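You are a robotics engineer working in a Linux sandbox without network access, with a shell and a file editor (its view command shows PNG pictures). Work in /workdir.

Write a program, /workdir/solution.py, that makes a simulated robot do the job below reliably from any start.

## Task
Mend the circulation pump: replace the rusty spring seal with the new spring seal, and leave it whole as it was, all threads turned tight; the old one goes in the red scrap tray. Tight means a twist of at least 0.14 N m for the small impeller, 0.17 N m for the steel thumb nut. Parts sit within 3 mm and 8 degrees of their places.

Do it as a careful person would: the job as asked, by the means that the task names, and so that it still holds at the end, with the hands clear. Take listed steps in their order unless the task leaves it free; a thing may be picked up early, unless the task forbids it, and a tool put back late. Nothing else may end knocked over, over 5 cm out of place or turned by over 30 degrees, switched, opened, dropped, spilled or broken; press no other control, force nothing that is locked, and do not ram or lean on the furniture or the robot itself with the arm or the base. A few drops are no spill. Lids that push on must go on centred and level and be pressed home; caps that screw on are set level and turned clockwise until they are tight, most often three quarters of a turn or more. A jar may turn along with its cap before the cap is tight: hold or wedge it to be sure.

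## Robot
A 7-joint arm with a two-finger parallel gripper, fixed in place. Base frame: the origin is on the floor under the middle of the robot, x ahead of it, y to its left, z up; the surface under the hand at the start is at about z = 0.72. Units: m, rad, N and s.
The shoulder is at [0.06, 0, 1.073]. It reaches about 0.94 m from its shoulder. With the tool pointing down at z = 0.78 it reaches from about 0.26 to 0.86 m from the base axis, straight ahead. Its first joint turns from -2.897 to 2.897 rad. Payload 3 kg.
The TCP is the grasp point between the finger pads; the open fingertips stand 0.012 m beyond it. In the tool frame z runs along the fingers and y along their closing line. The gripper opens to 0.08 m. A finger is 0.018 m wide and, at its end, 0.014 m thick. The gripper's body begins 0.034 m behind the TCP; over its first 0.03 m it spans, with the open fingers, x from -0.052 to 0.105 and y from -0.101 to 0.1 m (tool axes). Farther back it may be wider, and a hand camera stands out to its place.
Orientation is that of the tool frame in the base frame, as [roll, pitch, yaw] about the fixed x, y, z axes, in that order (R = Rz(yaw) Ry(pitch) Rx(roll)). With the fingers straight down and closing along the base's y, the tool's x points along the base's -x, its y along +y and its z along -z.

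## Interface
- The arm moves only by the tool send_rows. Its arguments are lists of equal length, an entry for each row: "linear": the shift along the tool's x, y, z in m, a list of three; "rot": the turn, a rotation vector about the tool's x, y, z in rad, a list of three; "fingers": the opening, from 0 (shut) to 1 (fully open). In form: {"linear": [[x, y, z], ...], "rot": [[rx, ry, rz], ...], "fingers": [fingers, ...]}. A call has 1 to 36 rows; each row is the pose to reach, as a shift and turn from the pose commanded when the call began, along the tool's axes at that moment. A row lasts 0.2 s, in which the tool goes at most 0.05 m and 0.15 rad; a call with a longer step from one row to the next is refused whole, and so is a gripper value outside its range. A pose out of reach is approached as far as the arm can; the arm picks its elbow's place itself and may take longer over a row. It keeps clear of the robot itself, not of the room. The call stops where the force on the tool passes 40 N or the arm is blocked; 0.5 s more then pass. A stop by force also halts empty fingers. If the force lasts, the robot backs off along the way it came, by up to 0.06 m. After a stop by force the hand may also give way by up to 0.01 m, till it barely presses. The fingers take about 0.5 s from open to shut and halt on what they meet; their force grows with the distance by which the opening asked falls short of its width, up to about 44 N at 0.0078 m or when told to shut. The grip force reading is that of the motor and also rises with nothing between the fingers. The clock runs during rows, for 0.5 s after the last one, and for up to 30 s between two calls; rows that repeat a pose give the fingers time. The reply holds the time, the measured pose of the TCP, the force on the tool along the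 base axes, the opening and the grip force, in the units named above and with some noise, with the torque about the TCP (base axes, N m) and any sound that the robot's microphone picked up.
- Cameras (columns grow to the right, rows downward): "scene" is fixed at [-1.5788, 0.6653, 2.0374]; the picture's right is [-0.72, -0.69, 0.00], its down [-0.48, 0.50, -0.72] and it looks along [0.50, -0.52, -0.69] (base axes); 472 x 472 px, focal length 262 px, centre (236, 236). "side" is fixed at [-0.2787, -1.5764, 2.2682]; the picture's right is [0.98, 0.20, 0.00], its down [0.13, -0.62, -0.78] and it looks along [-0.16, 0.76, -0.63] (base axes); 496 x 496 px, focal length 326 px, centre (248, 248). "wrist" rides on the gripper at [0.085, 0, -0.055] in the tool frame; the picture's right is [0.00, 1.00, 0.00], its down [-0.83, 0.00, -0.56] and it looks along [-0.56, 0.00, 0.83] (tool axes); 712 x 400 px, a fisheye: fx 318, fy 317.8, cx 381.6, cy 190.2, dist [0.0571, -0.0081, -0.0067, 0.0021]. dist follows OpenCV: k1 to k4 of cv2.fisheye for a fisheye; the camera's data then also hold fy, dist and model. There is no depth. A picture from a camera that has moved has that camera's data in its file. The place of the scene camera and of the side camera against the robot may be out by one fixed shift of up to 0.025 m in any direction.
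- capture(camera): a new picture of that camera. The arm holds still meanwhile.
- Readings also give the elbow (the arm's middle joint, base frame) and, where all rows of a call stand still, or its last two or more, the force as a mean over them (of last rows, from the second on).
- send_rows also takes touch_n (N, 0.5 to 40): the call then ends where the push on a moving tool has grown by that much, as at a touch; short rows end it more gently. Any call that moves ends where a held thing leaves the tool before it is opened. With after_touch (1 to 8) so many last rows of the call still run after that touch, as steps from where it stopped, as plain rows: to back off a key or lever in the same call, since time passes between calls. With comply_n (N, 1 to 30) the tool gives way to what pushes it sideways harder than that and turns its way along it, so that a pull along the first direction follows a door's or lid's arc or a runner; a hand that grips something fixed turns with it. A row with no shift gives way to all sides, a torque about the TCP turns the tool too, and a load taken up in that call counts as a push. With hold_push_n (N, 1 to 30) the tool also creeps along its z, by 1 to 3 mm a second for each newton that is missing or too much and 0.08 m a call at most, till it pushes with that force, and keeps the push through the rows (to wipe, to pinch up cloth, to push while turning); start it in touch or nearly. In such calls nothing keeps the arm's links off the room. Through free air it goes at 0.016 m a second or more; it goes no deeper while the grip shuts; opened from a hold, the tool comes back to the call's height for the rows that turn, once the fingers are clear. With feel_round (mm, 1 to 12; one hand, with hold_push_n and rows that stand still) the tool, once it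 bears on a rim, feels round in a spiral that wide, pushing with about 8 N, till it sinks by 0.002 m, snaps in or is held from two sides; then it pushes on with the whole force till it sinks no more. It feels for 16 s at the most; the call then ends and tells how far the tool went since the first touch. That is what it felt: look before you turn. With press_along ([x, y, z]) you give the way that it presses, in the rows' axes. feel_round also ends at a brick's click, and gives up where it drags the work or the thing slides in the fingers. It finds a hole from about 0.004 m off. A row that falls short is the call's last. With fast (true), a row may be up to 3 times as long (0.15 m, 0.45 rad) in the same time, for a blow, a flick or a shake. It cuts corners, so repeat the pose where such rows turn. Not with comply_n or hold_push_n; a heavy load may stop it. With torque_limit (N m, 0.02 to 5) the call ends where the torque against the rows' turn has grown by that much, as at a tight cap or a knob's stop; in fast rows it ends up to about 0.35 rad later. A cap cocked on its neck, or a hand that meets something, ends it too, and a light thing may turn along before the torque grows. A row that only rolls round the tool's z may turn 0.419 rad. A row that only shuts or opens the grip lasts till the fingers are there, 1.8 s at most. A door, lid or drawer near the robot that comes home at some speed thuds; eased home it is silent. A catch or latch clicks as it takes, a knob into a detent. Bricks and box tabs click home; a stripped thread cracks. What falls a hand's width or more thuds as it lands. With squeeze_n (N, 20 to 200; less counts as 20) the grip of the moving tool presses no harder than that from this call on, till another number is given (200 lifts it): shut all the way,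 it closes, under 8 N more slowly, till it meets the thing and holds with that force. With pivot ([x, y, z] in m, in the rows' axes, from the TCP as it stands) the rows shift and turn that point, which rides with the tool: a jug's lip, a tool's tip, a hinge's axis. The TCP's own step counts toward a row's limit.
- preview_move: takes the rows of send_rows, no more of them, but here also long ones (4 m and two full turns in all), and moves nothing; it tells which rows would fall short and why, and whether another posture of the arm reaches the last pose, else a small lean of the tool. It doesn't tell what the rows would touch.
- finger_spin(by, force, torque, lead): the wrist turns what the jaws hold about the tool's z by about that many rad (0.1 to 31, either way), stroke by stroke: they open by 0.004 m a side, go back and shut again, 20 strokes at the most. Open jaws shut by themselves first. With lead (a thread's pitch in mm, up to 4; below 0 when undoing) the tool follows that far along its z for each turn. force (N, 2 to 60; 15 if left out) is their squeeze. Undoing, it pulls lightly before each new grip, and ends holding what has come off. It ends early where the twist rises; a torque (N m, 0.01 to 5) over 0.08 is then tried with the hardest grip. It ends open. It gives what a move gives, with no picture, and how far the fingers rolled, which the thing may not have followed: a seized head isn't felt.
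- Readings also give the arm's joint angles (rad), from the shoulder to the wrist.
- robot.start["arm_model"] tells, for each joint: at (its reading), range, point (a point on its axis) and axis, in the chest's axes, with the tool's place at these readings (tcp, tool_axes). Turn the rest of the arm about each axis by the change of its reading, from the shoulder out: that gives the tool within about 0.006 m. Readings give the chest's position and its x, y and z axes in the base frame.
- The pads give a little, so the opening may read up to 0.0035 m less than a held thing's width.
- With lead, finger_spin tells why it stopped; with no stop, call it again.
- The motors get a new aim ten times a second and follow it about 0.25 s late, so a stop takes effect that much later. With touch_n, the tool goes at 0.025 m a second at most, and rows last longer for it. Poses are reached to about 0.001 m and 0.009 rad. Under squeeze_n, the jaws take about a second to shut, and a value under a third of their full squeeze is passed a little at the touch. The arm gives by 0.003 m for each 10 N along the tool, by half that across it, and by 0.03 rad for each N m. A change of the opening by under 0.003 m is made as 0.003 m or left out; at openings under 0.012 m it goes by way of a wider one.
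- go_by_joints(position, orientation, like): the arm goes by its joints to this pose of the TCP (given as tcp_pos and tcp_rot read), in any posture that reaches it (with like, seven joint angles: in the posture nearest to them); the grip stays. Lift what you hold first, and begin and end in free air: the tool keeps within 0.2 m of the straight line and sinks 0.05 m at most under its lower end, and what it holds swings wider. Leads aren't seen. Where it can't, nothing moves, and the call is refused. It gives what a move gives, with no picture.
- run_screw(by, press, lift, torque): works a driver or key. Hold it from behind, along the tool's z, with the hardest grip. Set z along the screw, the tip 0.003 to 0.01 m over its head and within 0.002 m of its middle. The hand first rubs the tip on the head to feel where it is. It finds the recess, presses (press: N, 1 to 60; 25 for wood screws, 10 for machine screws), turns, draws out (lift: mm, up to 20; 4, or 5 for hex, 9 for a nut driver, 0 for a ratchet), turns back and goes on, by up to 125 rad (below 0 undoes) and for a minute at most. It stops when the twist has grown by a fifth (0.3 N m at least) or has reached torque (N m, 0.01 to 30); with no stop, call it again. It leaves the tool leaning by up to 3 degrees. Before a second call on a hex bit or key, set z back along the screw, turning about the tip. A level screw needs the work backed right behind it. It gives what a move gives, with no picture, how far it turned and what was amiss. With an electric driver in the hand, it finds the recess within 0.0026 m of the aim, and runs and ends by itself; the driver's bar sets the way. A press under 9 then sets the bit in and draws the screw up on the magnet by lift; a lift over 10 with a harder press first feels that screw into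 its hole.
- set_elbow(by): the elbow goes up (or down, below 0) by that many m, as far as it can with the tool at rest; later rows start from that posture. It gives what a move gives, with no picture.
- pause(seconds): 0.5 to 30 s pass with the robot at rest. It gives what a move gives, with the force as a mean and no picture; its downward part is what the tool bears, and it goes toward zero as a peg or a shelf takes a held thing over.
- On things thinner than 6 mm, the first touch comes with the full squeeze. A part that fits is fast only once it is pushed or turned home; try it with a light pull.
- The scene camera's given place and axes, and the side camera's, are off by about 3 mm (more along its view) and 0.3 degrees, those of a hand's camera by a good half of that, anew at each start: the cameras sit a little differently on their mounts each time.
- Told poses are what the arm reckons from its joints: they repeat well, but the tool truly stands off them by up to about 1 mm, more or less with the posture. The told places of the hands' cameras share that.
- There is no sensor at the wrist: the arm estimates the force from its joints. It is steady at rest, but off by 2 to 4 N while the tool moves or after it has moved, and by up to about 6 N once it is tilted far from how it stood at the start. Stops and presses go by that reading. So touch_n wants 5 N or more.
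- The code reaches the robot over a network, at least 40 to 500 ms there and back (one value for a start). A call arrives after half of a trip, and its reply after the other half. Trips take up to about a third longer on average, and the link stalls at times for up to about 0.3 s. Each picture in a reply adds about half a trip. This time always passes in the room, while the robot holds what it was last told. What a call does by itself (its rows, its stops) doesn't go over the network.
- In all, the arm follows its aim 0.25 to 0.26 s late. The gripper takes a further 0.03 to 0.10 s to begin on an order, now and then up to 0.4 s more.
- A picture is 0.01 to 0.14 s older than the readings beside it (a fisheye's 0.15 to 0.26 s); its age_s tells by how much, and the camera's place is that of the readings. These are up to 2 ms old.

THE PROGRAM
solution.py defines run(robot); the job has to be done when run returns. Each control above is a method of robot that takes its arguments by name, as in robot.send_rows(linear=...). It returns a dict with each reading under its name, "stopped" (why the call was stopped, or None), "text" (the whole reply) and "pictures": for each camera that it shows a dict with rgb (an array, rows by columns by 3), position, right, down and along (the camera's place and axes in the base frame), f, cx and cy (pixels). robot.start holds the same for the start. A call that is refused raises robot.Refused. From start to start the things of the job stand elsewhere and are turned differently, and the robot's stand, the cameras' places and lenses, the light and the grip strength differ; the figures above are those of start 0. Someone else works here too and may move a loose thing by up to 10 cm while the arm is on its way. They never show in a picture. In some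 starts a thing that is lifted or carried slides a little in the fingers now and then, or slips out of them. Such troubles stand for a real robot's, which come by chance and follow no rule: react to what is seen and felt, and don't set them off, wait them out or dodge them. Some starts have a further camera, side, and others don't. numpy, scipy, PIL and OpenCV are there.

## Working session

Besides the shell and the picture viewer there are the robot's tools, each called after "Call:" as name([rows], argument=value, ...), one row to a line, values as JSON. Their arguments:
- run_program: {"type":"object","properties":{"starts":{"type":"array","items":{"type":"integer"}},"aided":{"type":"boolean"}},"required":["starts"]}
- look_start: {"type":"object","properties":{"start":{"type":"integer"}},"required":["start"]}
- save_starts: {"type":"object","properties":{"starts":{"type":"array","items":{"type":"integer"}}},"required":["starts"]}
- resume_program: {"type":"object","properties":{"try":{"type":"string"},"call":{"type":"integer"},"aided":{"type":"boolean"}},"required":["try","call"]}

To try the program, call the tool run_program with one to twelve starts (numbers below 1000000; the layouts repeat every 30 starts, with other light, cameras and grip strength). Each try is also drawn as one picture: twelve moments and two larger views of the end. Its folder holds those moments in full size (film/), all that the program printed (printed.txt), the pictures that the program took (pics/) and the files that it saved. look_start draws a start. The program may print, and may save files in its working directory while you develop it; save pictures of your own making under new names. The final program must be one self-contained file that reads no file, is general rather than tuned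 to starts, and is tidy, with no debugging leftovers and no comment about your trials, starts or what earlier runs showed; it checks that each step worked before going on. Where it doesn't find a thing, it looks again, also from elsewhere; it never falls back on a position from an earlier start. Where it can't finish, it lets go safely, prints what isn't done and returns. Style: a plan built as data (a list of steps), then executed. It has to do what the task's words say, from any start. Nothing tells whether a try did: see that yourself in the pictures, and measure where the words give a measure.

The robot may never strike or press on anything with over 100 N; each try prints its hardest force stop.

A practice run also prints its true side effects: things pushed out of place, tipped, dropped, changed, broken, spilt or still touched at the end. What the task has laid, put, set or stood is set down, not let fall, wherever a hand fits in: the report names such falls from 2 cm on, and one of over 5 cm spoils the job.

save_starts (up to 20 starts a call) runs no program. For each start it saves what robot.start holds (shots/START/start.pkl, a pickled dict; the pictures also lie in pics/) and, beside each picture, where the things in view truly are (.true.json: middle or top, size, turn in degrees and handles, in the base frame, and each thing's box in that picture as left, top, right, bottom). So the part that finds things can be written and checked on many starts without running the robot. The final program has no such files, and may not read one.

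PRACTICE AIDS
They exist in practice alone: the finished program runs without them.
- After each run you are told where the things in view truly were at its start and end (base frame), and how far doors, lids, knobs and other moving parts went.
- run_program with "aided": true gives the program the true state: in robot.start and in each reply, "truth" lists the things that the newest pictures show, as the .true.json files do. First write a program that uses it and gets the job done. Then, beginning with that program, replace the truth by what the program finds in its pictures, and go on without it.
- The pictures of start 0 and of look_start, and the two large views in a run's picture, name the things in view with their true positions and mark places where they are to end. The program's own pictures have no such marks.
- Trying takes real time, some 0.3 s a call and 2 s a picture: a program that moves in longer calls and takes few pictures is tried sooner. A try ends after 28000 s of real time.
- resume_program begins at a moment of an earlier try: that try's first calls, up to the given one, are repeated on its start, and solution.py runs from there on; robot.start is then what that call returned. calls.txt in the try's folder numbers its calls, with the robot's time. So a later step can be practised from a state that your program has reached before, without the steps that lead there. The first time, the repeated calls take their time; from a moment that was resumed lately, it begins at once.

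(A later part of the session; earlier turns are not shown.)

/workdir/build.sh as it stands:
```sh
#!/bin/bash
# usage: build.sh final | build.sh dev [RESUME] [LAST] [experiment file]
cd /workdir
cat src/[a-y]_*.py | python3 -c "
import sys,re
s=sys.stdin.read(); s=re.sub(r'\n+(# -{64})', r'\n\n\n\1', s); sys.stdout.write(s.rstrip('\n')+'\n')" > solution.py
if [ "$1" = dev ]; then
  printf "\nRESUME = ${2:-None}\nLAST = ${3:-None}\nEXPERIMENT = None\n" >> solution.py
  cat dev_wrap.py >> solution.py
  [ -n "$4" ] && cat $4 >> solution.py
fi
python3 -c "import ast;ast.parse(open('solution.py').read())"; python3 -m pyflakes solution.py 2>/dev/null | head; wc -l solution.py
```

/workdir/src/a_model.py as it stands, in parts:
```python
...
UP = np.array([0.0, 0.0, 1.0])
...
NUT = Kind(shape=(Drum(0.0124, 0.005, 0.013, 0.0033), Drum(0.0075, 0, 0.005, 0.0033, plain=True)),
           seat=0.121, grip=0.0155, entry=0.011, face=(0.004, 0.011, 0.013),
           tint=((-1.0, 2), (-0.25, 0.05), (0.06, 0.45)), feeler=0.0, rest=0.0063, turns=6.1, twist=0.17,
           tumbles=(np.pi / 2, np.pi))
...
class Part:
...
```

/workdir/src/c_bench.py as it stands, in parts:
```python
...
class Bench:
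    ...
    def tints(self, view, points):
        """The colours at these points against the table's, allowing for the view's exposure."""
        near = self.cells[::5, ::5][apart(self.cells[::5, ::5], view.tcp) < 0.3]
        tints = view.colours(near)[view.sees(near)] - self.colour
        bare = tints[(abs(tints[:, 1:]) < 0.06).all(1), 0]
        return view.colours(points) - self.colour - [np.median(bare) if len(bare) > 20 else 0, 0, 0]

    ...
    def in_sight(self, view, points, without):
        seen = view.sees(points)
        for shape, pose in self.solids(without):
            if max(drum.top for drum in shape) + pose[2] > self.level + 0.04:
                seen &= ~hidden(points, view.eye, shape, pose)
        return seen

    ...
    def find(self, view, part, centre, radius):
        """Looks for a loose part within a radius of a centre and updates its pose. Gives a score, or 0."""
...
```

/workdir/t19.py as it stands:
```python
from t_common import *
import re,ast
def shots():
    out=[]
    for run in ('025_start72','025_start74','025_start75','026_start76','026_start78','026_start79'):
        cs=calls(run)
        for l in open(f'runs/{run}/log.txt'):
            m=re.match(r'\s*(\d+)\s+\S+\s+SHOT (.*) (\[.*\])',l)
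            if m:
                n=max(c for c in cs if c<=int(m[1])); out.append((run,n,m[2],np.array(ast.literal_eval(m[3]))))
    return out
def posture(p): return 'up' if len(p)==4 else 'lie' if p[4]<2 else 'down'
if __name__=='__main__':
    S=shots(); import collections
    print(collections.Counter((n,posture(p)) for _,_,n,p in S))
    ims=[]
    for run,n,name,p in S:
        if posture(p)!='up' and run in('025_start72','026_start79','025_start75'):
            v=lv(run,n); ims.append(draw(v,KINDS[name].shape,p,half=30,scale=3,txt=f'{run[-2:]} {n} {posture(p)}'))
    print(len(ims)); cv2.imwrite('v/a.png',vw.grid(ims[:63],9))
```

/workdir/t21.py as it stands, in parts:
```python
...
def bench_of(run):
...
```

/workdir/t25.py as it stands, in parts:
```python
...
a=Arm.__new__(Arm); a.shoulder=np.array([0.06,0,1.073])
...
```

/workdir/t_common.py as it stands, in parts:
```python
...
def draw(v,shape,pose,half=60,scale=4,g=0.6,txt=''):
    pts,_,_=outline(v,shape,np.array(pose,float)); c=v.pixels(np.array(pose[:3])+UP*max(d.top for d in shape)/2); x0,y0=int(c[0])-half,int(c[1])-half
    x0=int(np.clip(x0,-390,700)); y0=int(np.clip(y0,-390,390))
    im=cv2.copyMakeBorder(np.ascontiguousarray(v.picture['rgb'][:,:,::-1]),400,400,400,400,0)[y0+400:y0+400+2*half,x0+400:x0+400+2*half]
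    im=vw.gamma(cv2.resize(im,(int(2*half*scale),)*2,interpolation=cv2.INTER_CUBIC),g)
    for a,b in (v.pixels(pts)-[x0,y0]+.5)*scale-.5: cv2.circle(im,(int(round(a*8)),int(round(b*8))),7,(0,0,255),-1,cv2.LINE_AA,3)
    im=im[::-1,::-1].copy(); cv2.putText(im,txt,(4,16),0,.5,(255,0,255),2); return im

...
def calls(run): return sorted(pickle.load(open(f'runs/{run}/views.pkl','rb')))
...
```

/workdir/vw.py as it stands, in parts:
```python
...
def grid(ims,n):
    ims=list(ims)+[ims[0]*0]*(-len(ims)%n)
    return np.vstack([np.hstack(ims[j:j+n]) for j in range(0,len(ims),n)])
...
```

```bash
cd /workdir; ./build.sh dev None None ex16.py
```

```text
1577 solution.py
```

Call:
run_program(starts=[86,87,88,89,50,51], aided=true)

```text
start 86: the program ran to its end; ended at 195 s after 84 calls; force stops 0; side effects: none; picture: runs/029_start86/film.png
truly, at the start (base frame, m): small pump housing middle [0.588, 0.206, 0.828], turned -45.0 degrees; steel thumb nut middle [0.631, 0.25, 0.847], turned -45.0 degrees; steel thumb nut middle [0.533, 0.219, 0.847], turned -45.0 degrees; steel thumb nut middle [0.601, 0.151, 0.847], turned -45.0 degrees; red scrap tray top [0.382, 0.474, 0.724], turned -106.0 degrees
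truly, at the end (base frame, m): small pump housing middle [0.588, 0.206, 0.828], turned -45.0 degrees; small impeller middle [0.59, 0.209, 0.823], turned -45.0 degrees; steel thumb nut middle [0.631, 0.25, 0.847], turned -45.0 degrees; steel thumb nut middle [0.533, 0.219, 0.847], turned -45.0 degrees; steel thumb nut middle [0.601, 0.151, 0.847], turned -45.0 degrees; red scrap tray top [0.382, 0.474, 0.724], turned -106.0 degrees; red scrap tray middle [0.382, 0.474, 0.735], turned -106.0 degrees; pump leaflet middle [0.589, 0.569, 0.853], turned -42.0 degrees
again new seal: there is no room for the hand
again new seal: there is no room for the hand
again new seal: there is no room for the hand
again new seal: there is no room for the hand
again new seal: there is no room for the hand
new seal ([94, -99], 90) -> there is no room for the hand 15 calls

start 87: the program ran to its end; ended at 1377 s after 384 calls; force stops 0; side effects: none; picture: runs/029_start87/film.png
truly, at the start (base frame, m): new spring seal middle [0.374, 0.549, 0.728], turned 97.0 degrees; small pump housing middle [0.659, 0.347, 0.828], turned -45.0 degrees; steel thumb nut middle [0.702, 0.391, 0.847], turned -45.0 degrees; steel thumb nut middle [0.604, 0.36, 0.847], turned -45.0 degrees; steel thumb nut middle [0.671, 0.293, 0.847], turned -45.0 degrees; red scrap tray top [0.503, 0.498, 0.724], turned -112.0 degrees
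truly, at the end (base frame, m): new spring seal middle [0.562, 0.444, 0.728], turned 112.0 degrees; small pump housing middle [0.659, 0.347, 0.828], turned -45.0 degrees; steel thumb nut middle [0.425, 0.512, 0.733], turned -24.0 degrees; red scrap tray top [0.503, 0.498, 0.724], turned -112.0 degrees; red scrap tray middle [0.503, 0.498, 0.735], turned -112.0 degrees; pump leaflet middle [0.738, 0.642, 0.853], turned -39.0 degrees
new seal could not tip: there is no room for the hand
new seal ([9, 136], 0) -> ([-3, 137], 0) 19 calls
again left nut: a loose part cannot be gripped
again left nut: there is no room for the hand
again left nut: there is no room for the hand
again left nut: there is no room for the hand
again left nut: there is no room for the hand
left nut ([-18, -108], 90) -> there is no room for the hand 279 calls

start 88: the program ran to its end; ended at 795 s after 369 calls; force stops 0; side effects: none; picture: runs/029_start88/film.png
truly, at the start (base frame, m): new spring seal middle [0.335, 0.514, 0.728], turned -156.0 degrees; small pump housing middle [0.482, 0.312, 0.828], turned -45.0 degrees; small impeller middle [0.484, 0.315, 0.823], turned -45.0 degrees; steel thumb nut middle [0.525, 0.356, 0.847], turned -45.0 degrees; steel thumb nut middle [0.427, 0.325, 0.847], turned -45.0 degrees; steel thumb nut middle [0.494, 0.258, 0.847], turned -45.0 degrees; red scrap tray top [0.177, 0.541, 0.724], turned 147.0 degrees
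truly, at the end (base frame, m): new spring seal middle [0.343, 0.455, 0.732], turned 65.0 degrees; small pump housing middle [0.482, 0.312, 0.828], turned -45.0 degrees; small impeller middle [0.484, 0.315, 0.823], turned -45.0 degrees; steel thumb nut middle [0.525, 0.356, 0.847], turned -48.0 degrees; steel thumb nut middle [0.378, 0.433, 0.726], turned 118.0 degrees; steel thumb nut middle [0.494, 0.258, 0.847], turned -45.0 degrees; red scrap tray top [0.177, 0.541, 0.724], turned 147.0 degrees; pump leaflet middle [0.467, 0.615, 0.853], turned -42.0 degrees; red scrap tray middle [0.177, 0.541, 0.735], turned 147.0 degrees
new seal ([26, -149], 90) -> ([-53, 135], 0) 52 calls
again left nut: a loose part cannot be gripped
left nut ([47, -150], 90) -> ([8, 159], 0) 143 calls
new seal could not tip: stopped in row 9: the arm was blocked (forearm on something outside); the commanded pose is now the measured one
again new seal: there is no room for the hand
again new seal: there is no room for the hand
again new seal: there is no room for the hand
again new seal: there is no room for the hand
again new seal: there is no room for the hand
new seal ([-57, 200], 90) -> there is no room for the hand 33 calls

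start 89: the program ran to its end; ended at 2129 s after 806 calls; force stops 0; side effects: none; picture: runs/029_start89/film.png
truly, at the start (base frame, m): new spring seal middle [0.487, 0.293, 0.728], turned -153.0 degrees; small pump housing middle [0.623, 0.241, 0.828], turned -45.0 degrees; steel thumb nut middle [0.569, 0.254, 0.847], turned -45.0 degrees; steel thumb nut middle [0.636, 0.187, 0.847], turned -45.0 degrees; red scrap tray top [0.477, 0.511, 0.724], turned 10.0 degrees
truly, at the end (base frame, m): 
new seal could not tip: stopped in row 9: the arm was blocked (forearm on something outside); the commanded pose is now the measured one
new seal ([-12, 142], 90) -> ([-51, 136], 0) 58 calls
left nut could not tip: the arm has fallen short
again left nut: the part has left the fingers
left nut ([-38, 217], 90) -> ([20, 148], 0) 139 calls
new seal could not tip: the part has left the fingers
new seal ([-60, 157], 90) -> ([-52, 135], 0) 49 calls
left nut ([-51, 173], 90) -> ([8, 160], 0) 78 calls
left nut ([112, -159], 90) -> ([8, 160], 0) 58 calls
new seal ([-50, 227], 90) -> None 50 calls
again left nut: there is no room for the hand
again left nut: there is no room for the hand
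again left nut: there is no room for the hand
again left nut: there is no room for the hand
again left nut: there is no room for the hand
left nut None -> there is no room for the hand 56 calls

start 50: the program ran to its end; ended at 1938 s after 751 calls; force stops 0; side effects: none; picture: runs/029_start50/film.png
truly, at the start (base frame, m): new spring seal middle [0.366, 0.478, 0.728], turned 20.0 degrees; small pump housing middle [0.623, 0.312, 0.828], turned -45.0 degrees; steel thumb nut middle [0.667, 0.356, 0.847], turned -45.0 degrees; steel thumb nut middle [0.569, 0.325, 0.847], turned -45.0 degrees; steel thumb nut middle [0.636, 0.257, 0.847], turned -45.0 degrees; red scrap tray top [0.545, 0.458, 0.724], turned 62.0 degrees; red scrap tray middle [0.545, 0.458, 0.735], turned 62.0 degrees
truly, at the end (base frame, m): new spring seal middle [0.459, 0.408, 0.728], turned 121.0 degrees; small pump housing middle [0.623, 0.312, 0.828], turned -45.0 degrees; steel thumb nut middle [0.459, 0.476, 0.726], turned 99.0 degrees; red scrap tray top [0.545, 0.458, 0.724], turned 62.0 degrees; red scrap tray middle [0.545, 0.458, 0.735], turned 62.0 degrees; pump leaflet middle [0.63, 0.674, 0.853], turned -44.0 degrees
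new seal ([-57, 219], 90) -> ([-53, 184], 0) 56 calls
left nut ([-55, -108], 90) -> ([-4, 231], 0) 98 calls
new seal could not tip: the arm has fallen short
new seal ([50, 276], 90) -> ([-51, 184], 0) 50 calls
left nut ([-100, -177], 180) -> ([-3, 232], 0) 63 calls
left nut could not tip: the arm has fallen short
left nut ([2, 238], 90) -> ([-3, 232], 0) 49 calls
new seal ([-97, -110], 90) -> ([-51, 184], 0) 77 calls
left nut ([-53, 348], 90) -> ([-3, 232], 0) 88 calls

start 51: the program ran to its end; ended at 554 s after 281 calls; force stops 0; side effects: none; picture: runs/029_start51/film.png
truly, at the start (base frame, m): new spring seal middle [0.517, 0.46, 0.728], turned 151.0 degrees; small pump housing middle [0.588, 0.277, 0.828], turned -45.0 degrees; steel thumb nut middle [0.631, 0.32, 0.847], turned -45.0 degrees; steel thumb nut middle [0.533, 0.289, 0.847], turned -45.0 degrees; steel thumb nut middle [0.601, 0.222, 0.847], turned -45.0 degrees; red scrap tray top [0.268, 0.51, 0.724], turned 105.0 degrees
truly, at the end (base frame, m): new spring seal middle [0.442, 0.319, 0.732], turned -31.0 degrees; small pump housing middle [0.588, 0.277, 0.828], turned -45.0 degrees; steel thumb nut middle [0.631, 0.32, 0.847], turned -45.0 degrees; steel thumb nut middle [0.533, 0.289, 0.847], turned -45.0 degrees; steel thumb nut middle [0.601, 0.222, 0.847], turned -45.0 degrees; red scrap tray top [0.268, 0.51, 0.724], turned 105.0 degrees; red scrap tray middle [0.268, 0.51, 0.735], turned 105.0 degrees; pump leaflet middle [0.665, 0.602, 0.853], turned -45.0 degrees
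new seal could not tip: stopped in row 5: the arm was blocked (forearm on something outside); the commanded pose is now the measured one
park new seal: the part has left the fingers
again new seal: a loose part cannot be gripped
again new seal: the part has left the fingers
again new seal: there is no room for the hand
again new seal: there is no room for the hand
again new seal: there is no room for the hand
new seal None -> there is no room for the hand 219 calls
```

```bash
cd /workdir; for s in 88 89 51; do echo == $s; grep -n -B9 -A2 "blocked" runs/029_start$s/log.txt | head -16 | sed -E 's/ +/ /g' | cut -c1-230; done
```

```text
== 88
596- 318 647.6 . 12r d[-41.0,-0.0,32.1] rz0.00 f33 {'touch_n': 6.0} -> [351.4,375.5,745.8] w33.0 g0 F[-1, 4, 1] Tz0.15 J7 0.41
597- 319 649.6 . 7r d[-6.3,-0.0,4.9] rz-0.00 f33 {'touch_n': 6.0} -> [351.5,375.3,737.9] w33.0 g0 F[0, 4, 2] Tz0.04 J7 0.42
598- 320 651.0 . 1r d[0.0,0.0,0.0] rz0.00 f15 -> [351.5,375.2,738.0] w22.1 g36 F[0, 4, 2] Tz0.05 J7 0.42
599- 320 651.0 > choose_hand new seal
600- 320 651.0 < choose_hand uv [188.0,-164.0,0.0] yaw -66 tilt 28
601- 321 652.7 . 5r d[123.6,-0.0,-96.6] rz-0.00 f15 -> [351.6,375.2,894.9] w22.1 g37 F[-1, 3, 1] Tz0.07 J7 0.23
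602- 322 656.8 . 17r d[72.4,-115.3,92.7] rz1.04 f15 -> [514.1,356.5,894.2] w22.1 g37 F[0, 1, -2] Tz0.10 J7 0.27
603- 323 660.7 . 17r d[-70.7,-207.9,0.1] rz1.46 f15 -> [733.0,331.5,895.1] w22.1 g36 F[1, 4, 0] Tz-0.10 J7 1.71
604- 324 662.1 . 4r d[45.7,0.0,85.7] rz0.00 f15 -> [732.5,331.2,797.5] w22.1 g37 F[-1, 3, 1] Tz-0.04 J7 1.75
605: 325 664.3 . 11r d[22.1,0.0,41.5] rz0.00 f15 {'touch_n': 6.0} -> [737.2,337.5,778.2] w22.1 g36 F[-2, 2, 1] Tz-0.10 J7 1.77 STOP stopped in row 9: the arm was blocked (forearm on something outside); 
606- 325 664.3 > park new seal
607- 325 664.3 > set_down new seal
== 89
59- 36 70.9 . 12r d[-40.9,-0.0,31.9] rz-0.00 f33 {'touch_n': 6.0} -> [493.0,303.3,745.1] w32.7 g0 F[1, 3, 1] Tz-0.07 J7 0.29
60- 37 73.2 . 7r d[-6.3,0.0,4.9] rz-0.00 f33 {'touch_n': 6.0} -> [493.3,304.0,737.0] w32.7 g0 F[1, 2, 1] Tz-0.11 J7 0.30
61- 38 74.9 . 1r d[0.0,0.0,0.0] rz0.00 f15 -> [493.3,304.0,737.0] w21.9 g43 F[1, 2, 1] Tz-0.11 J7 0.30
62- 38 74.9 > choose_hand new seal
63- 38 74.9 < choose_hand uv [128.0,-176.0,0.0] yaw -37 tilt 28
64- 39 76.8 . 5r d[127.3,0.0,-99.5] rz-0.00 f15 -> [493.2,303.8,898.7] w21.9 g44 F[1, 2, 1] Tz-0.10 J7 0.08
65- 40 80.7 . 15r d[72.9,-88.9,93.4] rz0.80 f15 -> [636.9,265.6,898.8] w21.9 g43 F[0, 0, -1] Tz0.06 J7 -0.20
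66- 41 85.0 . 15r d[13.8,-211.2,-0.0] rz1.21 f15 -> [840.2,211.1,899.2] w21.9 g43 F[1, 1, 1] Tz-0.18 J7 0.83
67- 42 86.6 . 4r d[47.9,-0.3,89.8] rz0.00 f15 -> [840.3,209.9,797.1] w21.9 g44 F[2, 2, 1] Tz-0.18 J7 0.83
68: 43 89.1 . 11r d[22.1,0.0,41.5] rz0.00 f15 {'touch_n': 6.0} -> [846.0,212.6,779.5] w21.9 g43 F[1, 0, 1] Tz0.03 J7 0.84 STOP stopped in row 9: the arm was blocked (forearm on something outside); 
69- 43 89.1 > park new seal
70- 43 89.1 > set_down new seal
== 51
61- 38 62.4 . 12r d[-40.9,0.0,32.0] rz0.00 f33 {'touch_n': 6.0} -> [455.9,339.7,745.6] w32.2 g0 F[-2, -1, 4] Tz0.35 J7 0.51
62- 39 64.4 . 7r d[-6.3,0.0,4.9] rz0.00 f33 {'touch_n': 6.0} -> [455.8,340.0,738.0] w32.2 g0 F[-2, 0, 4] Tz0.37 J7 0.52
63- 40 65.4 . 1r d[0.0,0.0,0.0] rz0.00 f15 -> [455.9,340.0,738.0] w22.1 g33 F[-2, 0, 4] Tz0.36 J7 0.52
64- 40 65.4 > choose_hand new seal
65- 40 65.4 < choose_hand uv [140.0,-164.0,0.0] yaw -34 tilt 28
66- 41 67.2 . 5r d[127.4,0.0,-99.5] rz0.00 f15 -> [455.9,339.9,899.5] w22.1 g33 F[-3, -1, 0] Tz0.34 J7 0.41
67- 42 70.6 . 14r d[12.9,-141.5,16.5] rz0.49 f15 -> [595.4,308.7,899.3] w22.1 g33 F[0, -1, -1] Tz0.01 J7 0.41
68- 43 74.0 . 14r d[-79.0,-199.5,0.1] rz0.77 f15 -> [805.6,263.0,899.0] w21.8 g34 F[0, -2, 0] Tz0.14 J7 1.03
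69- 44 75.4 . 4r d[48.0,0.0,89.7] rz-0.00 f15 -> [804.9,263.6,796.6] w21.8 g33 F[-1, -2, 0] Tz0.13 J7 1.05
70: 45 76.9 . 11r d[22.0,-0.0,41.3] rz-0.00 f15 {'touch_n': 6.0} -> [808.5,265.3,790.3] w21.8 g34 F[0, -2, 0] Tz0.00 J7 1.05 STOP stopped in row 5: the arm was blocked (forearm on something outside); 
71- 45 76.9 > park new seal
72- 45 76.9 > set_down new seal
```

```bash
cd /workdir; for s in 89 50; do echo == $s; grep -n -B6 "fallen short" runs/029_start$s/log.txt | sed -E 's/ +/ /g' | cut -c1-260| head -24; done
```

```text
== 89
== 50
```

```bash
cd /workdir; ls runs/029_start51/ runs/029_start51/film | head -30; grep -n "could not\|short" runs/029_start89/log.txt runs/029_start50/log.txt | head; grep -n "out of reach" runs/029_start*/log.txt | sed -E 's/ +/ /g' | cut -c1-330 | head -12
```

```text
runs/029_start51/:
calls.txt
film
film.png
log.txt
pics
printed.txt
solution.py
views.pkl

runs/029_start51/film:
00_0s.png
01_26s.png
02_50s.png
03_71s.png
04_99s.png
05_146s.png
06_205s.png
07_254s.png
08_314s.png
09_367s.png
10_459s.png
11_554s.png
runs/029_start89/log.txt:270: 160  387.0 . 14r d[-48.0,-210.7,0.0] rz1.08 f17  -> [815.8,282.8,879.7] w23.4 g43 F[1, 0, -1] Tz0.10 J7 0.87 ['out of reach, approached as far as the arm can: row 7 (row 7: the arm is stretched; short by 0.004 m and 0.017 rad)']
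runs/029_start50/log.txt:508: 280  740.3 . 22r d[93.2,-195.8,-0.0] rz2.04 f15  -> [808.5,301.9,895.5] w22.1 g40 F[-1, 0, 0] Tz-0.04 J7 1.11 ['out of reach, approached as far as the arm can: row 14 (row 14: the arm is stretched; short by 0.004 m and 0.035 rad)']
runs/029_start50/log.txt:880: 467 1142.6 . 14r d[157.2,-159.6,-0.0] rz0.87 f17  -> [799.0,325.1,883.1] w23.6 g40 F[1, -1, 0] Tz-0.01 J7 0.09 ['out of reach, approached as far as the arm can: row 9 (row 9: the arm is stretched; short by 0.026 m and 0.105 rad)']
runs/029_start50/log.txt:508: 280 740.3 . 22r d[93.2,-195.8,-0.0] rz2.04 f15 -> [808.5,301.9,895.5] w22.1 g40 F[-1, 0, 0] Tz-0.04 J7 1.11 ['out of reach, approached as far as the arm can: row 14 (row 14: the arm is stretched; short by 0.004 m and 0.035 rad)']
runs/029_start50/log.txt:880: 467 1142.6 . 14r d[157.2,-159.6,-0.0] rz0.87 f17 -> [799.0,325.1,883.1] w23.6 g40 F[1, -1, 0] Tz-0.01 J7 0.09 ['out of reach, approached as far as the arm can: row 9 (row 9: the arm is stretched; short by 0.026 m and 0.105 rad)']
runs/029_start89/log.txt:270: 160 387.0 . 14r d[-48.0,-210.7,0.0] rz1.08 f17 -> [815.8,282.8,879.7] w23.4 g43 F[1, 0, -1] Tz0.10 J7 0.87 ['out of reach, approached as far as the arm can: row 7 (row 7: the arm is stretched; short by 0.004 m and 0.017 rad)']
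```

View /workdir/runs/029_start51/film.png

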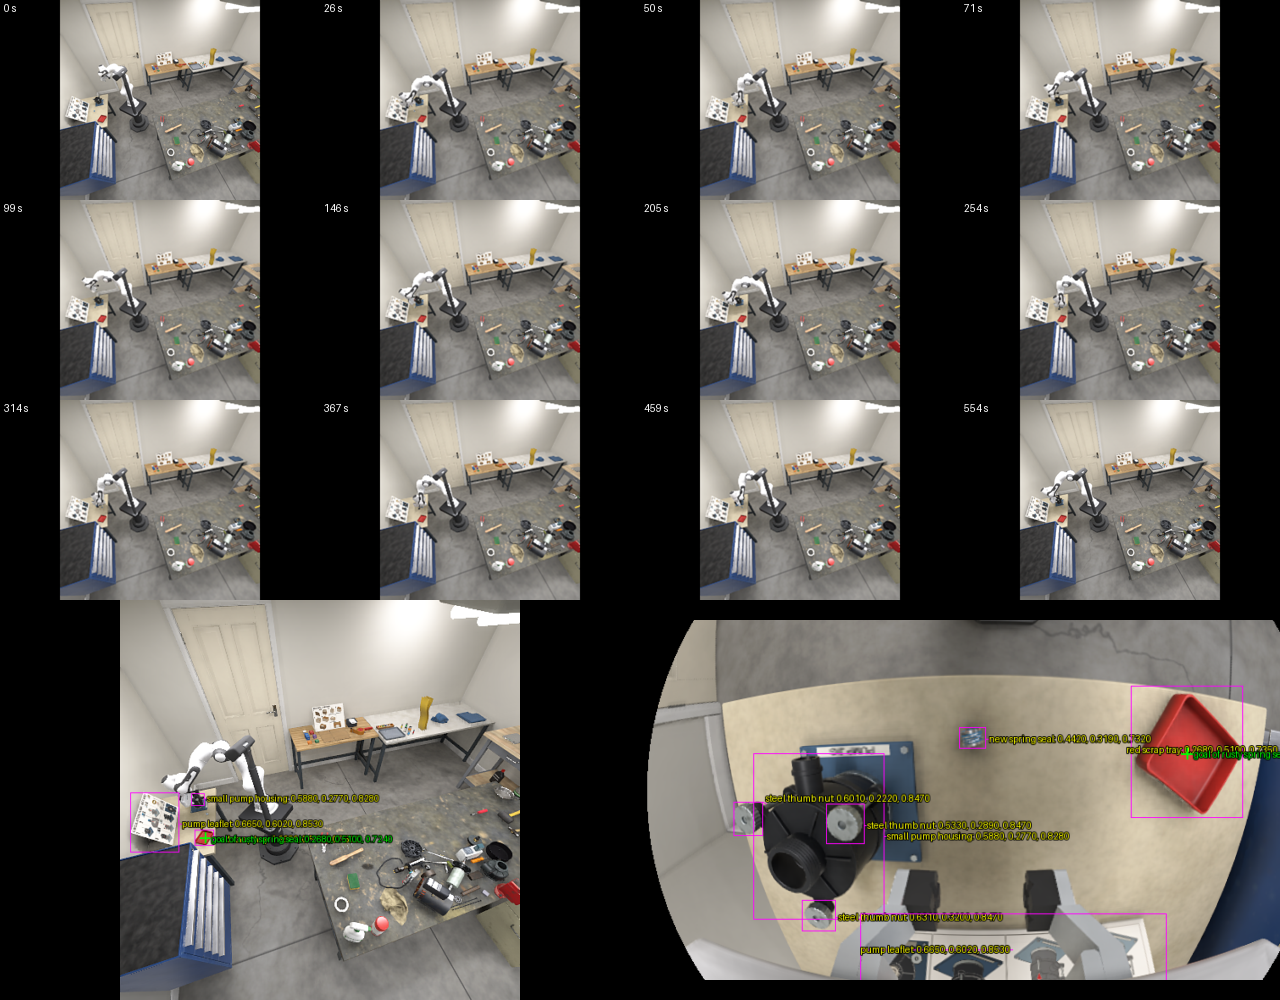

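```bash
cd /workdir; f() { grep -vE "^ *[0-9]+ +[0-9.]+ +(\. |picture|> (review|choose_hand))" runs/029_start$1/log.txt | sed -E 's/ +/ /g' | cut -c1-190; }; echo 86; f 86 | tail -22 | head -14; echo 88; f 88 | tail -32 | head -22; echo 51;  f 51 | tail -50 | head -38
```

```text
86
 53 93.3 < review new seal [80.4,-116.9,0.0] est-true [-0.2,0.3,0.3] tilt 0 yaw -80.0
 53 93.3 < choose_hand uv [80.4,-116.9,0.0] yaw -119 tilt -52
 60 114.8 < choose_hand uv [92.0,-104.0,0.0] yaw 76 tilt 28
 69 137.4 < review new seal [92.7,-105.2,11.3][119. 90.] est-true [3.2,-5.7,13.6] tilt 90 yaw 31.0
 69 137.4 ==== right new seal ([94, -99], 90)
 69 137.4 > search new seal
 84 194.8 < search [-42.4,-27.4,18.3][224. 90.] (no truth)
 84 194.8 > pick_up new seal
 84 194.8 !! choose_hand: Cramped there is no room for the hand
 84 194.8 !! pick_up: Cramped there is no room for the hand
 84 194.8 > pick_up new seal
 84 194.8 !! choose_hand: Cramped there is no room for the hand
 84 194.8 !! pick_up: Cramped there is no room for the hand
 84 194.8 > pick_up new seal
88
 336 685.7 > search new seal
 340 693.5 < review left nut [9.1,159.4,0.0] est-true [0.1,1.0,0.6] tilt 0 yaw 118.0
 342 699.2 < review left nut [8.9,159.1,0.0] est-true [0.2,0.7,0.6] tilt 0 yaw 118.0
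 346 715.9 < review left nut [9.9,159.3,0.0] est-true [0.8,1.5,0.6] tilt 0 yaw 118.0
 348 722.4 < review left nut [8.1,159.4,0.0] est-true [-0.5,0.3,0.6] tilt 0 yaw 118.0; new seal [-51.9,193.8,11.3][172. 90.] est-true [7.7,-0.8,15.9] tilt 90 yaw -96.0
 352 741.0 < review left nut [9.4,159.3,0.0] est-true [0.5,1.2,0.6] tilt 0 yaw 118.0; new seal [-50.0,193.6,11.3][174. 90.] est-true [9.2,0.4,15.9] tilt 90 yaw -96.0
 352 741.0 < search [-59.9,205.3,11.3][355. 90.] est-true [-6.1,1.7,15.9] tilt 90 yaw -96.0
 352 741.0 > pick_up new seal
 352 741.0 < choose_hand uv [-54.7,199.2,0.0] yaw 132 tilt 28
 356 754.6 < review new seal [0.7,192.5,11.3][152. 90.] est-true [5.8,-3.5,14.9] tilt 90 yaw 65.0
 356 754.6 < choose_hand uv [-1.7,200.1,0.0] yaw 108 tilt -40
 360 762.7 < review left nut [7.8,160.3,0.0] est-true [-1.4,0.8,0.6] tilt 0 yaw 118.0
 360 762.7 > search new seal
 363 772.5 < review left nut [8.5,158.5,0.0] est-true [0.3,-0.1,0.6] tilt 0 yaw 118.0
 365 778.6 < review left nut [9.9,159.0,0.0] est-true [1.0,1.3,0.6] tilt 0 yaw 118.0; new seal [-41.6,-28.4,18.3][222. 90.] est-true [132.0,-189.6,21.9] tilt 90 yaw 65.0
 365 778.6 < search [-62.2,64.5,7.0][0.] est-true [51.8,-138.5,10.6] tilt 90 yaw 65.0
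 365 778.6 < choose_hand uv [-62.2,64.5,7.0] yaw 114 tilt -52
 369 794.5 < review new seal [-58.6,-8.2,18.3][45. 90.] est-true [105.7,-187.4,21.9] tilt 90 yaw 65.0
 369 794.5 !! choose_hand: Cramped there is no room for the hand
 369 794.5 !! pick_up: Cramped there is no room for the hand
 369 794.5 > pick_up new seal
 369 794.5 !! choose_hand: Cramped there is no room for the hand
51
 213 429.9 < choose_hand uv [-52.0,137.5,0.0] yaw -99 tilt 0
 215 432.5 < review new seal [-59.3,138.0,11.3][40. 90.] est-true [-5.6,-5.0,13.7] tilt 90 yaw 126.0
 215 432.5 < choose_hand uv [-51.3,137.2,0.0] yaw -93 tilt 0
 217 435.1 < review new seal [-43.7,136.6,11.3][217. 90.] est-true [6.4,5.1,13.7] tilt 90 yaw 126.0
 217 435.1 < choose_hand uv [-51.6,137.8,0.0] yaw -9 tilt 28
 221 443.5 < review new seal [-59.9,138.5,11.3][40. 90.] est-true [-6.4,-5.1,13.7] tilt 90 yaw 126.0
 221 443.5 < choose_hand uv [-52.0,137.7,0.0] yaw -93 tilt 0
 225 452.1 < review new seal [-56.2,139.6,11.3][37. 90.] est-true [-4.6,-1.7,13.7] tilt 90 yaw 126.0
 225 452.1 !! pick_up: Setback a loose part cannot be gripped
 225 452.1 > pick_up new seal
 225 452.1 < choose_hand uv [-48.3,138.5,0.0] yaw 81 tilt -40
 230 463.9 < review new seal [-59.7,140.7,11.3][35. 90.] est-true [-7.7,-3.4,13.7] tilt 90 yaw 126.0
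 230 463.9 < choose_hand uv [-51.8,139.3,0.0] yaw 69 tilt 0
 234 469.6 < review new seal [-59.7,139.8,11.3][37. 90.] est-true [-7.2,-4.0,13.7] tilt 90 yaw 126.0
 234 469.6 < choose_hand uv [-51.8,138.7,0.0] yaw 69 tilt 0
 238 478.4 > set_down new seal
 238 478.4 < choose_hand uv [-52.0,136.0,0.0] yaw 69 tilt 0
 240 480.0 < choose_hand uv [-52.0,136.0,0.0] yaw 69 tilt 0
 246 489.4 < review new seal [-56.9,143.9,11.3][18. 90.] est-true [-8.1,-1.2,14.7] tilt 90 yaw -66.0
 246 489.4 > pick_up new seal
 246 489.4 < choose_hand uv [-49.8,140.3,0.0] yaw 153 tilt 0
 250 496.7 < review new seal [-44.3,136.7,11.3][202. 90.] est-true [5.9,2.7,14.7] tilt 90 yaw -66.0
 250 496.7 < choose_hand uv [-51.7,139.8,0.0] yaw -21 tilt 14
 255 507.4 < review new seal [-57.7,141.4,11.3][27. 90.] est-true [-6.8,-3.5,14.7] tilt 90 yaw -66.0
 255 507.4 < choose_hand uv [-50.1,138.8,0.0] yaw 69 tilt 0
 259 514.7 < review new seal [-57.0,143.4,11.3][20. 90.] est-true [-7.8,-1.6,14.7] tilt 90 yaw -66.0
 259 514.7 < choose_hand uv [-49.8,140.0,0.0] yaw 153 tilt 0
 263 522.0 < review new seal [-44.8,137.4,11.3][202. 90.] est-true [5.1,2.9,14.7] tilt 90 yaw -66.0
 263 522.0 < choose_hand uv [-52.1,140.5,0.0] yaw -21 tilt 14
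 268 532.7 < review new seal [-42.8,135.4,11.3][200. 90.] est-true [7.9,2.8,14.7] tilt 90 yaw -66.0
 268 532.7 < choose_hand uv [-50.1,138.7,0.0] yaw -27 tilt 14
 270 535.5 < review new seal [-42.4,135.8,11.3][206. 90.] est-true [7.9,3.4,14.7] tilt 90 yaw -66.0
 270 535.5 < choose_hand uv [-50.0,138.3,0.0] yaw -21 tilt 14
 272 538.3 < review new seal [-42.6,136.3,11.3][205. 90.] est-true [7.4,3.6,14.7] tilt 90 yaw -66.0
 272 538.3 < choose_hand uv [-50.1,139.0,0.0] yaw -21 tilt 14
 276 547.0 > set_down new seal
 276 547.0 < choose_hand uv [-52.0,136.0,0.0] yaw 39 tilt -52
 278 551.1 !! set_down: Slipped the part has left the fingers
```

```bash
cd /workdir; f() { grep -vE "^ *[0-9]+ +[0-9.]+ +(\. |picture|> (review|choose_hand))" runs/029_start$1/log.txt | sed -E 's/ +/ /g; s/new seal \[[^;]*yaw [-0-9.]*;? ?//' | grep -v "< review $" | cut -c1-150; }; echo 87; f 87 | sed -n '/==== right left nut/,$p' | head -44; echo 89;  f 89 | tail -42 | head -26
```

```text
87
 105 227.2 ==== right left nut ([-18, -108], 90)
 105 227.2 > search left nut
 112 257.4 < review left nut [-17.8,-101.3,12.4][327. 90.] est-true [-4.8,4.8,14.3] tilt 90 yaw 58.0
 118 289.9 < review left nut [-19.8,-101.1,12.4][333. 90.] est-true [-6.4,3.5,14.3] tilt 90 yaw 58.0
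 120 300.6 < review left nut [-15.0,-118.3,12.4][147. 90.] est-true [9.3,-5.3,14.3] tilt 90 yaw 58.0; 
 120 300.6 < search [-15.1,-118.4,12.4][146. 90.] est-true [9.3,-5.4,14.3] tilt 90 yaw 58.0
 120 300.6 > pick_up left nut
 120 300.6 < choose_hand uv [-16.3,-112.0,0.0] yaw 102 tilt 28
 123 315.1 > search left nut
 130 346.9 < review left nut [-17.9,-101.1,12.4][328. 90.] est-true [-5.0,4.8,14.3] tilt 90 yaw 58.0
 136 379.1 < review left nut [-18.7,-101.0,12.4][326. 90.] est-true [-5.7,4.3,14.3] tilt 90 yaw 58.0
 138 389.4 < review left nut [-14.6,-118.2,12.4][148. 90.] est-true [9.5,-4.9,14.3] tilt 90 yaw 58.0; 
 138 389.4 < search [-14.7,-118.2,12.4][148. 90.] est-true [9.4,-5.0,14.3] tilt 90 yaw 58.0
 138 389.4 < choose_hand uv [-16.1,-111.9,0.0] yaw 96 tilt 14
 141 402.5 > search left nut
 148 431.4 < review left nut [-17.2,-101.4,12.4][324. 90.] est-true [-4.3,5.1,14.3] tilt 90 yaw 58.0
 154 463.2 < review left nut [-18.1,-100.6,12.4][325. 90.] est-true [-5.5,5.1,14.3] tilt 90 yaw 58.0
 156 474.4 < review left nut [-13.4,-117.9,12.4][153. 90.] est-true [10.1,-3.8,14.3] tilt 90 yaw 58.0; 
 156 474.4 < search [-13.5,-117.9,12.4][153. 90.] est-true [10.0,-3.9,14.3] tilt 90 yaw 58.0
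 156 474.4 < choose_hand uv [-15.6,-111.8,0.0] yaw 120 tilt 14
 159 489.5 > search left nut
 166 520.7 < review left nut [-18.4,-101.6,12.4][328. 90.] est-true [-5.0,4.1,14.3] tilt 90 yaw 58.0
 172 555.0 < review left nut [-18.7,-100.9,12.4][326. 90.] est-true [-5.7,4.5,14.3] tilt 90 yaw 58.0
 174 566.2 < review left nut [-13.3,-117.8,12.4][153. 90.] est-true [10.1,-3.7,14.3] tilt 90 yaw 58.0; 
 174 566.2 < search [-13.2,-117.9,12.4][153. 90.] est-true [10.2,-3.7,14.3] tilt 90 yaw 58.0
 174 566.2 < choose_hand uv [-15.3,-111.7,0.0] yaw 36 tilt 28
 177 579.8 < review left nut [-19.1,-101.4,12.4][329. 90.] est-true [-5.6,3.8,14.3] tilt 90 yaw 58.0
 177 579.8 < choose_hand uv [-17.5,-107.7,0.0] yaw 102 tilt 7
 181 589.0 > search left nut
 188 619.1 < review left nut [-17.8,-101.9,12.4][325. 90.] est-true [-4.4,4.4,14.3] tilt 90 yaw 58.0
 194 651.2 < review left nut [-18.9,-100.9,12.4][328. 90.] est-true [-5.8,4.3,14.3] tilt 90 yaw 58.0
 196 661.6 < review left nut [-14.4,-118.0,12.4][149. 90.] est-true [9.4,-4.6,14.3] tilt 90 yaw 58.0; 
 196 661.6 < search [-14.3,-118.0,12.4][149. 90.] est-true [9.5,-4.6,14.3] tilt 90 yaw 58.0
 196 661.6 < choose_hand uv [-15.9,-111.7,0.0] yaw 36 tilt 28
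 199 674.3 < review left nut [-19.2,-101.5,12.4][329. 90.] est-true [-5.6,3.6,14.3] tilt 90 yaw 58.0
 199 674.3 < choose_hand uv [-17.7,-107.9,0.0] yaw 102 tilt 28
 203 683.9 > search left nut
 210 713.3 < review left nut [-17.6,-101.1,12.4][327. 90.] est-true [-4.8,5.1,14.3] tilt 90 yaw 58.0
 216 746.9 < review left nut [-20.1,-101.4,12.4][333. 90.] est-true [-6.3,3.1,14.3] tilt 90 yaw 58.0
 218 757.9 < review left nut [-14.6,-118.2,12.4][149. 90.] est-true [9.5,-4.9,14.3] tilt 90 yaw 58.0; 
 218 757.9 < search [-14.8,-118.3,12.4][148. 90.] est-true [9.4,-5.1,14.3] tilt 90 yaw 58.0
 218 757.9 < choose_hand uv [-16.2,-112.0,0.0] yaw 36 tilt 28
 221 771.0 < review left nut [-19.5,-101.7,12.4][328. 90.] est-true [-5.7,3.3,14.3] tilt 90 yaw 58.0
 221 771.0 < choose_hand uv [-18.0,-108.0,0.0] yaw 102 tilt 14
89
 754 2005.2 < search [105.0,109.4,0.0][-10.]
 754 2005.2 > pick_up left nut
 754 2005.2 < choose_hand uv [105.0,109.4,0.0] yaw 12 tilt 0
 757 2014.3 < review left nut [106.9,109.6,13.0][ 5. 180.]
 757 2014.3 < choose_hand uv [106.9,109.6,0.0] yaw -54 tilt 28
 761 2023.3 < review left nut [106.2,110.0,13.0][ -9. 180.]
 761 2023.3 < choose_hand uv [106.2,110.0,0.0] yaw 12 tilt 0
 765 2032.4 < review left nut [106.7,109.5,13.0][ 5. 180.]
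 765 2032.4 < choose_hand uv [106.7,109.5,0.0] yaw 12 tilt 0
 769 2042.7 > set_down left nut
 769 2042.7 < choose_hand uv [8.0,148.0,0.0] yaw 87 tilt -52
 773 2051.3 < review new seal [-51.3,136.2,0.0]
 773 2051.3 < choose_hand uv [8.0,148.0,0.0] yaw 87 tilt -52
 779 2062.1 < review left nut [7.1,131.0,13.0][ -7. 180.]; new seal [-51.4,136.3,0.0]
 779 2062.1 > pick_up left nut
 779 2062.1 < choose_hand uv [7.1,131.0,0.0] yaw -75 tilt 28
 784 2075.9 < review left nut [7.5,130.3,13.0][ -1. 180.]; new seal [-51.1,135.7,0.0]
 784 2075.9 < choose_hand uv [7.5,130.3,0.0] yaw -75 tilt 28
 788 2086.1 > set_down left nut
 788 2086.1 < choose_hand uv [8.0,148.0,0.0] yaw 90 tilt -52
 793 2098.6 < review new seal [-51.4,136.1,0.0]
 793 2098.6 < choose_hand uv [8.0,148.0,0.0] yaw 90 tilt -52
 799 2110.2 < review left nut [4.6,147.6,12.4][314. 90.]; new seal [-51.4,136.3,0.0]
 799 2110.2 > pick_up left nut
 799 2110.2 < choose_hand uv [4.4,141.1,0.0] yaw -90 tilt 0
 804 2124.2 < review left nut [4.6,128.9,12.4][140. 90.]; new seal [-51.5,135.3,0.0]
```

```bash
cd /workdir; cat > t34.py <<'EOF'
from t21 import *
run='029_start87'; b=bench_of(run); ims=[]
for n in (112,120,123,141,177,181):
    n=max(c for c in calls(run) if c<=n); v=lv(run,n)
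    t=min((t for t in v.truth if 'nut' in t['name']),key=lambda t:t['centre'][2]); mid=np.array(t['centre'])
    p=Part(NUT,np.array([*mid,0]),None,False,True); b.parts=[p]
    s=b.find(v,p,mid,0.012); print(n,s,p.pose.round(3),mid,b.in_sight(v,mid[None],p),b.tints(v,mid[None]+0.006*UP).round(2))
    ims.append(draw(v,NUT.shape,p.pose,half=90,scale=2.2,txt=f'{n} {s:.2f}'))
cv2.imwrite('v/a.png',vw.grid(ims,3))
EOF
python3 t34.py
```

```text
112 1.153666573948314 [0.72  0.266 0.732 5.705 1.571] [0.725 0.261 0.733] [ True] [[ 0.02 -0.09  0.2 ]]
120 1.4977006524137246 [0.734 0.256 0.732 2.563 1.571] [0.725 0.261 0.733] [ True] [[-0.41 -0.1   0.18]]Traceback (most recent call last):
  File "/workdir/t34.py", line 7, in <module>
    s=b.find(v,p,mid,0.012); print(n,s,p.pose.round(3),mid,b.in_sight(v,mid[None],p),b.tints(v,mid[None]+0.006*UP).round(2))
                                       ^^^^^^^^^^^^
AttributeError: 'NoneType' object has no attribute 'round'
```

View /workdir/v/a.png

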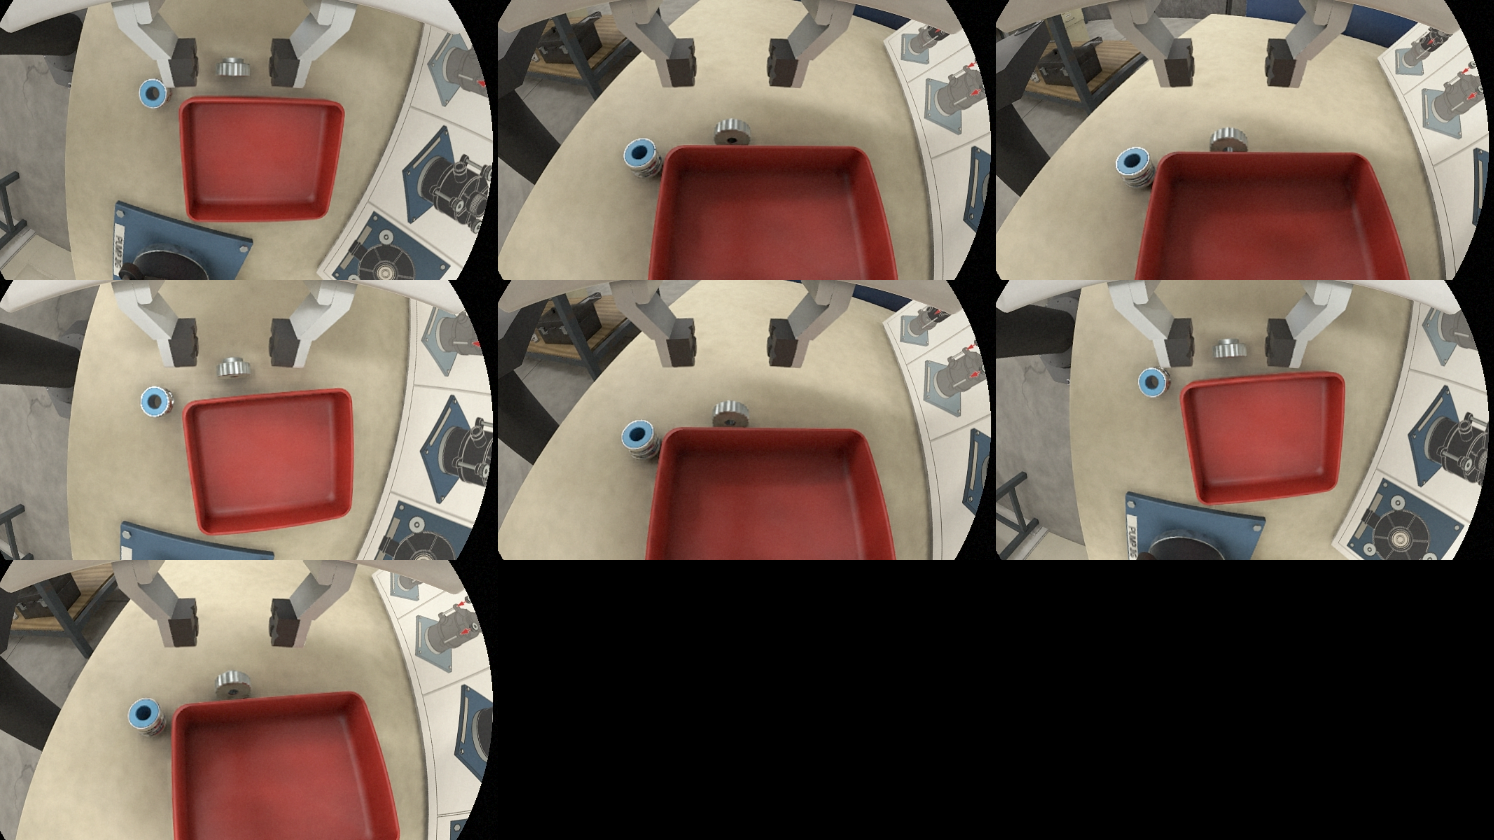

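```bash
cd /workdir; sed -i 's/    s=b.find(v,p,mid,0.012); print/    s=b.find(v,p,mid,0.012); p.pose=np.array([*mid,0]) if p.pose is None else p.pose; print/' t34.py; python3 t34.py
```

```text
112 1.153666573948314 [0.72  0.266 0.732 5.705 1.571] [0.725 0.261 0.733] [ True] [[ 0.02 -0.09  0.2 ]]
120 1.4977006524137246 [0.734 0.256 0.732 2.563 1.571] [0.725 0.261 0.733] [ True] [[-0.41 -0.1   0.18]]
123 0.0 [0.725 0.261 0.733 0.   ] [0.725 0.261 0.733] [ True] [[-0.71 -0.05  0.05]]
141 0.0 [0.725 0.261 0.733 0.   ] [0.725 0.261 0.733] [ True] [[-0.14 -0.1   0.17]]
177 1.1734934040967075 [0.719 0.265 0.732 5.739 1.571] [0.725 0.261 0.733] [ True] [[-0.28 -0.1   0.18]]
181 0.0 [0.725 0.261 0.733 0.   ] [0.725 0.261 0.733] [ True] [[ 0.   -0.1   0.19]]
```

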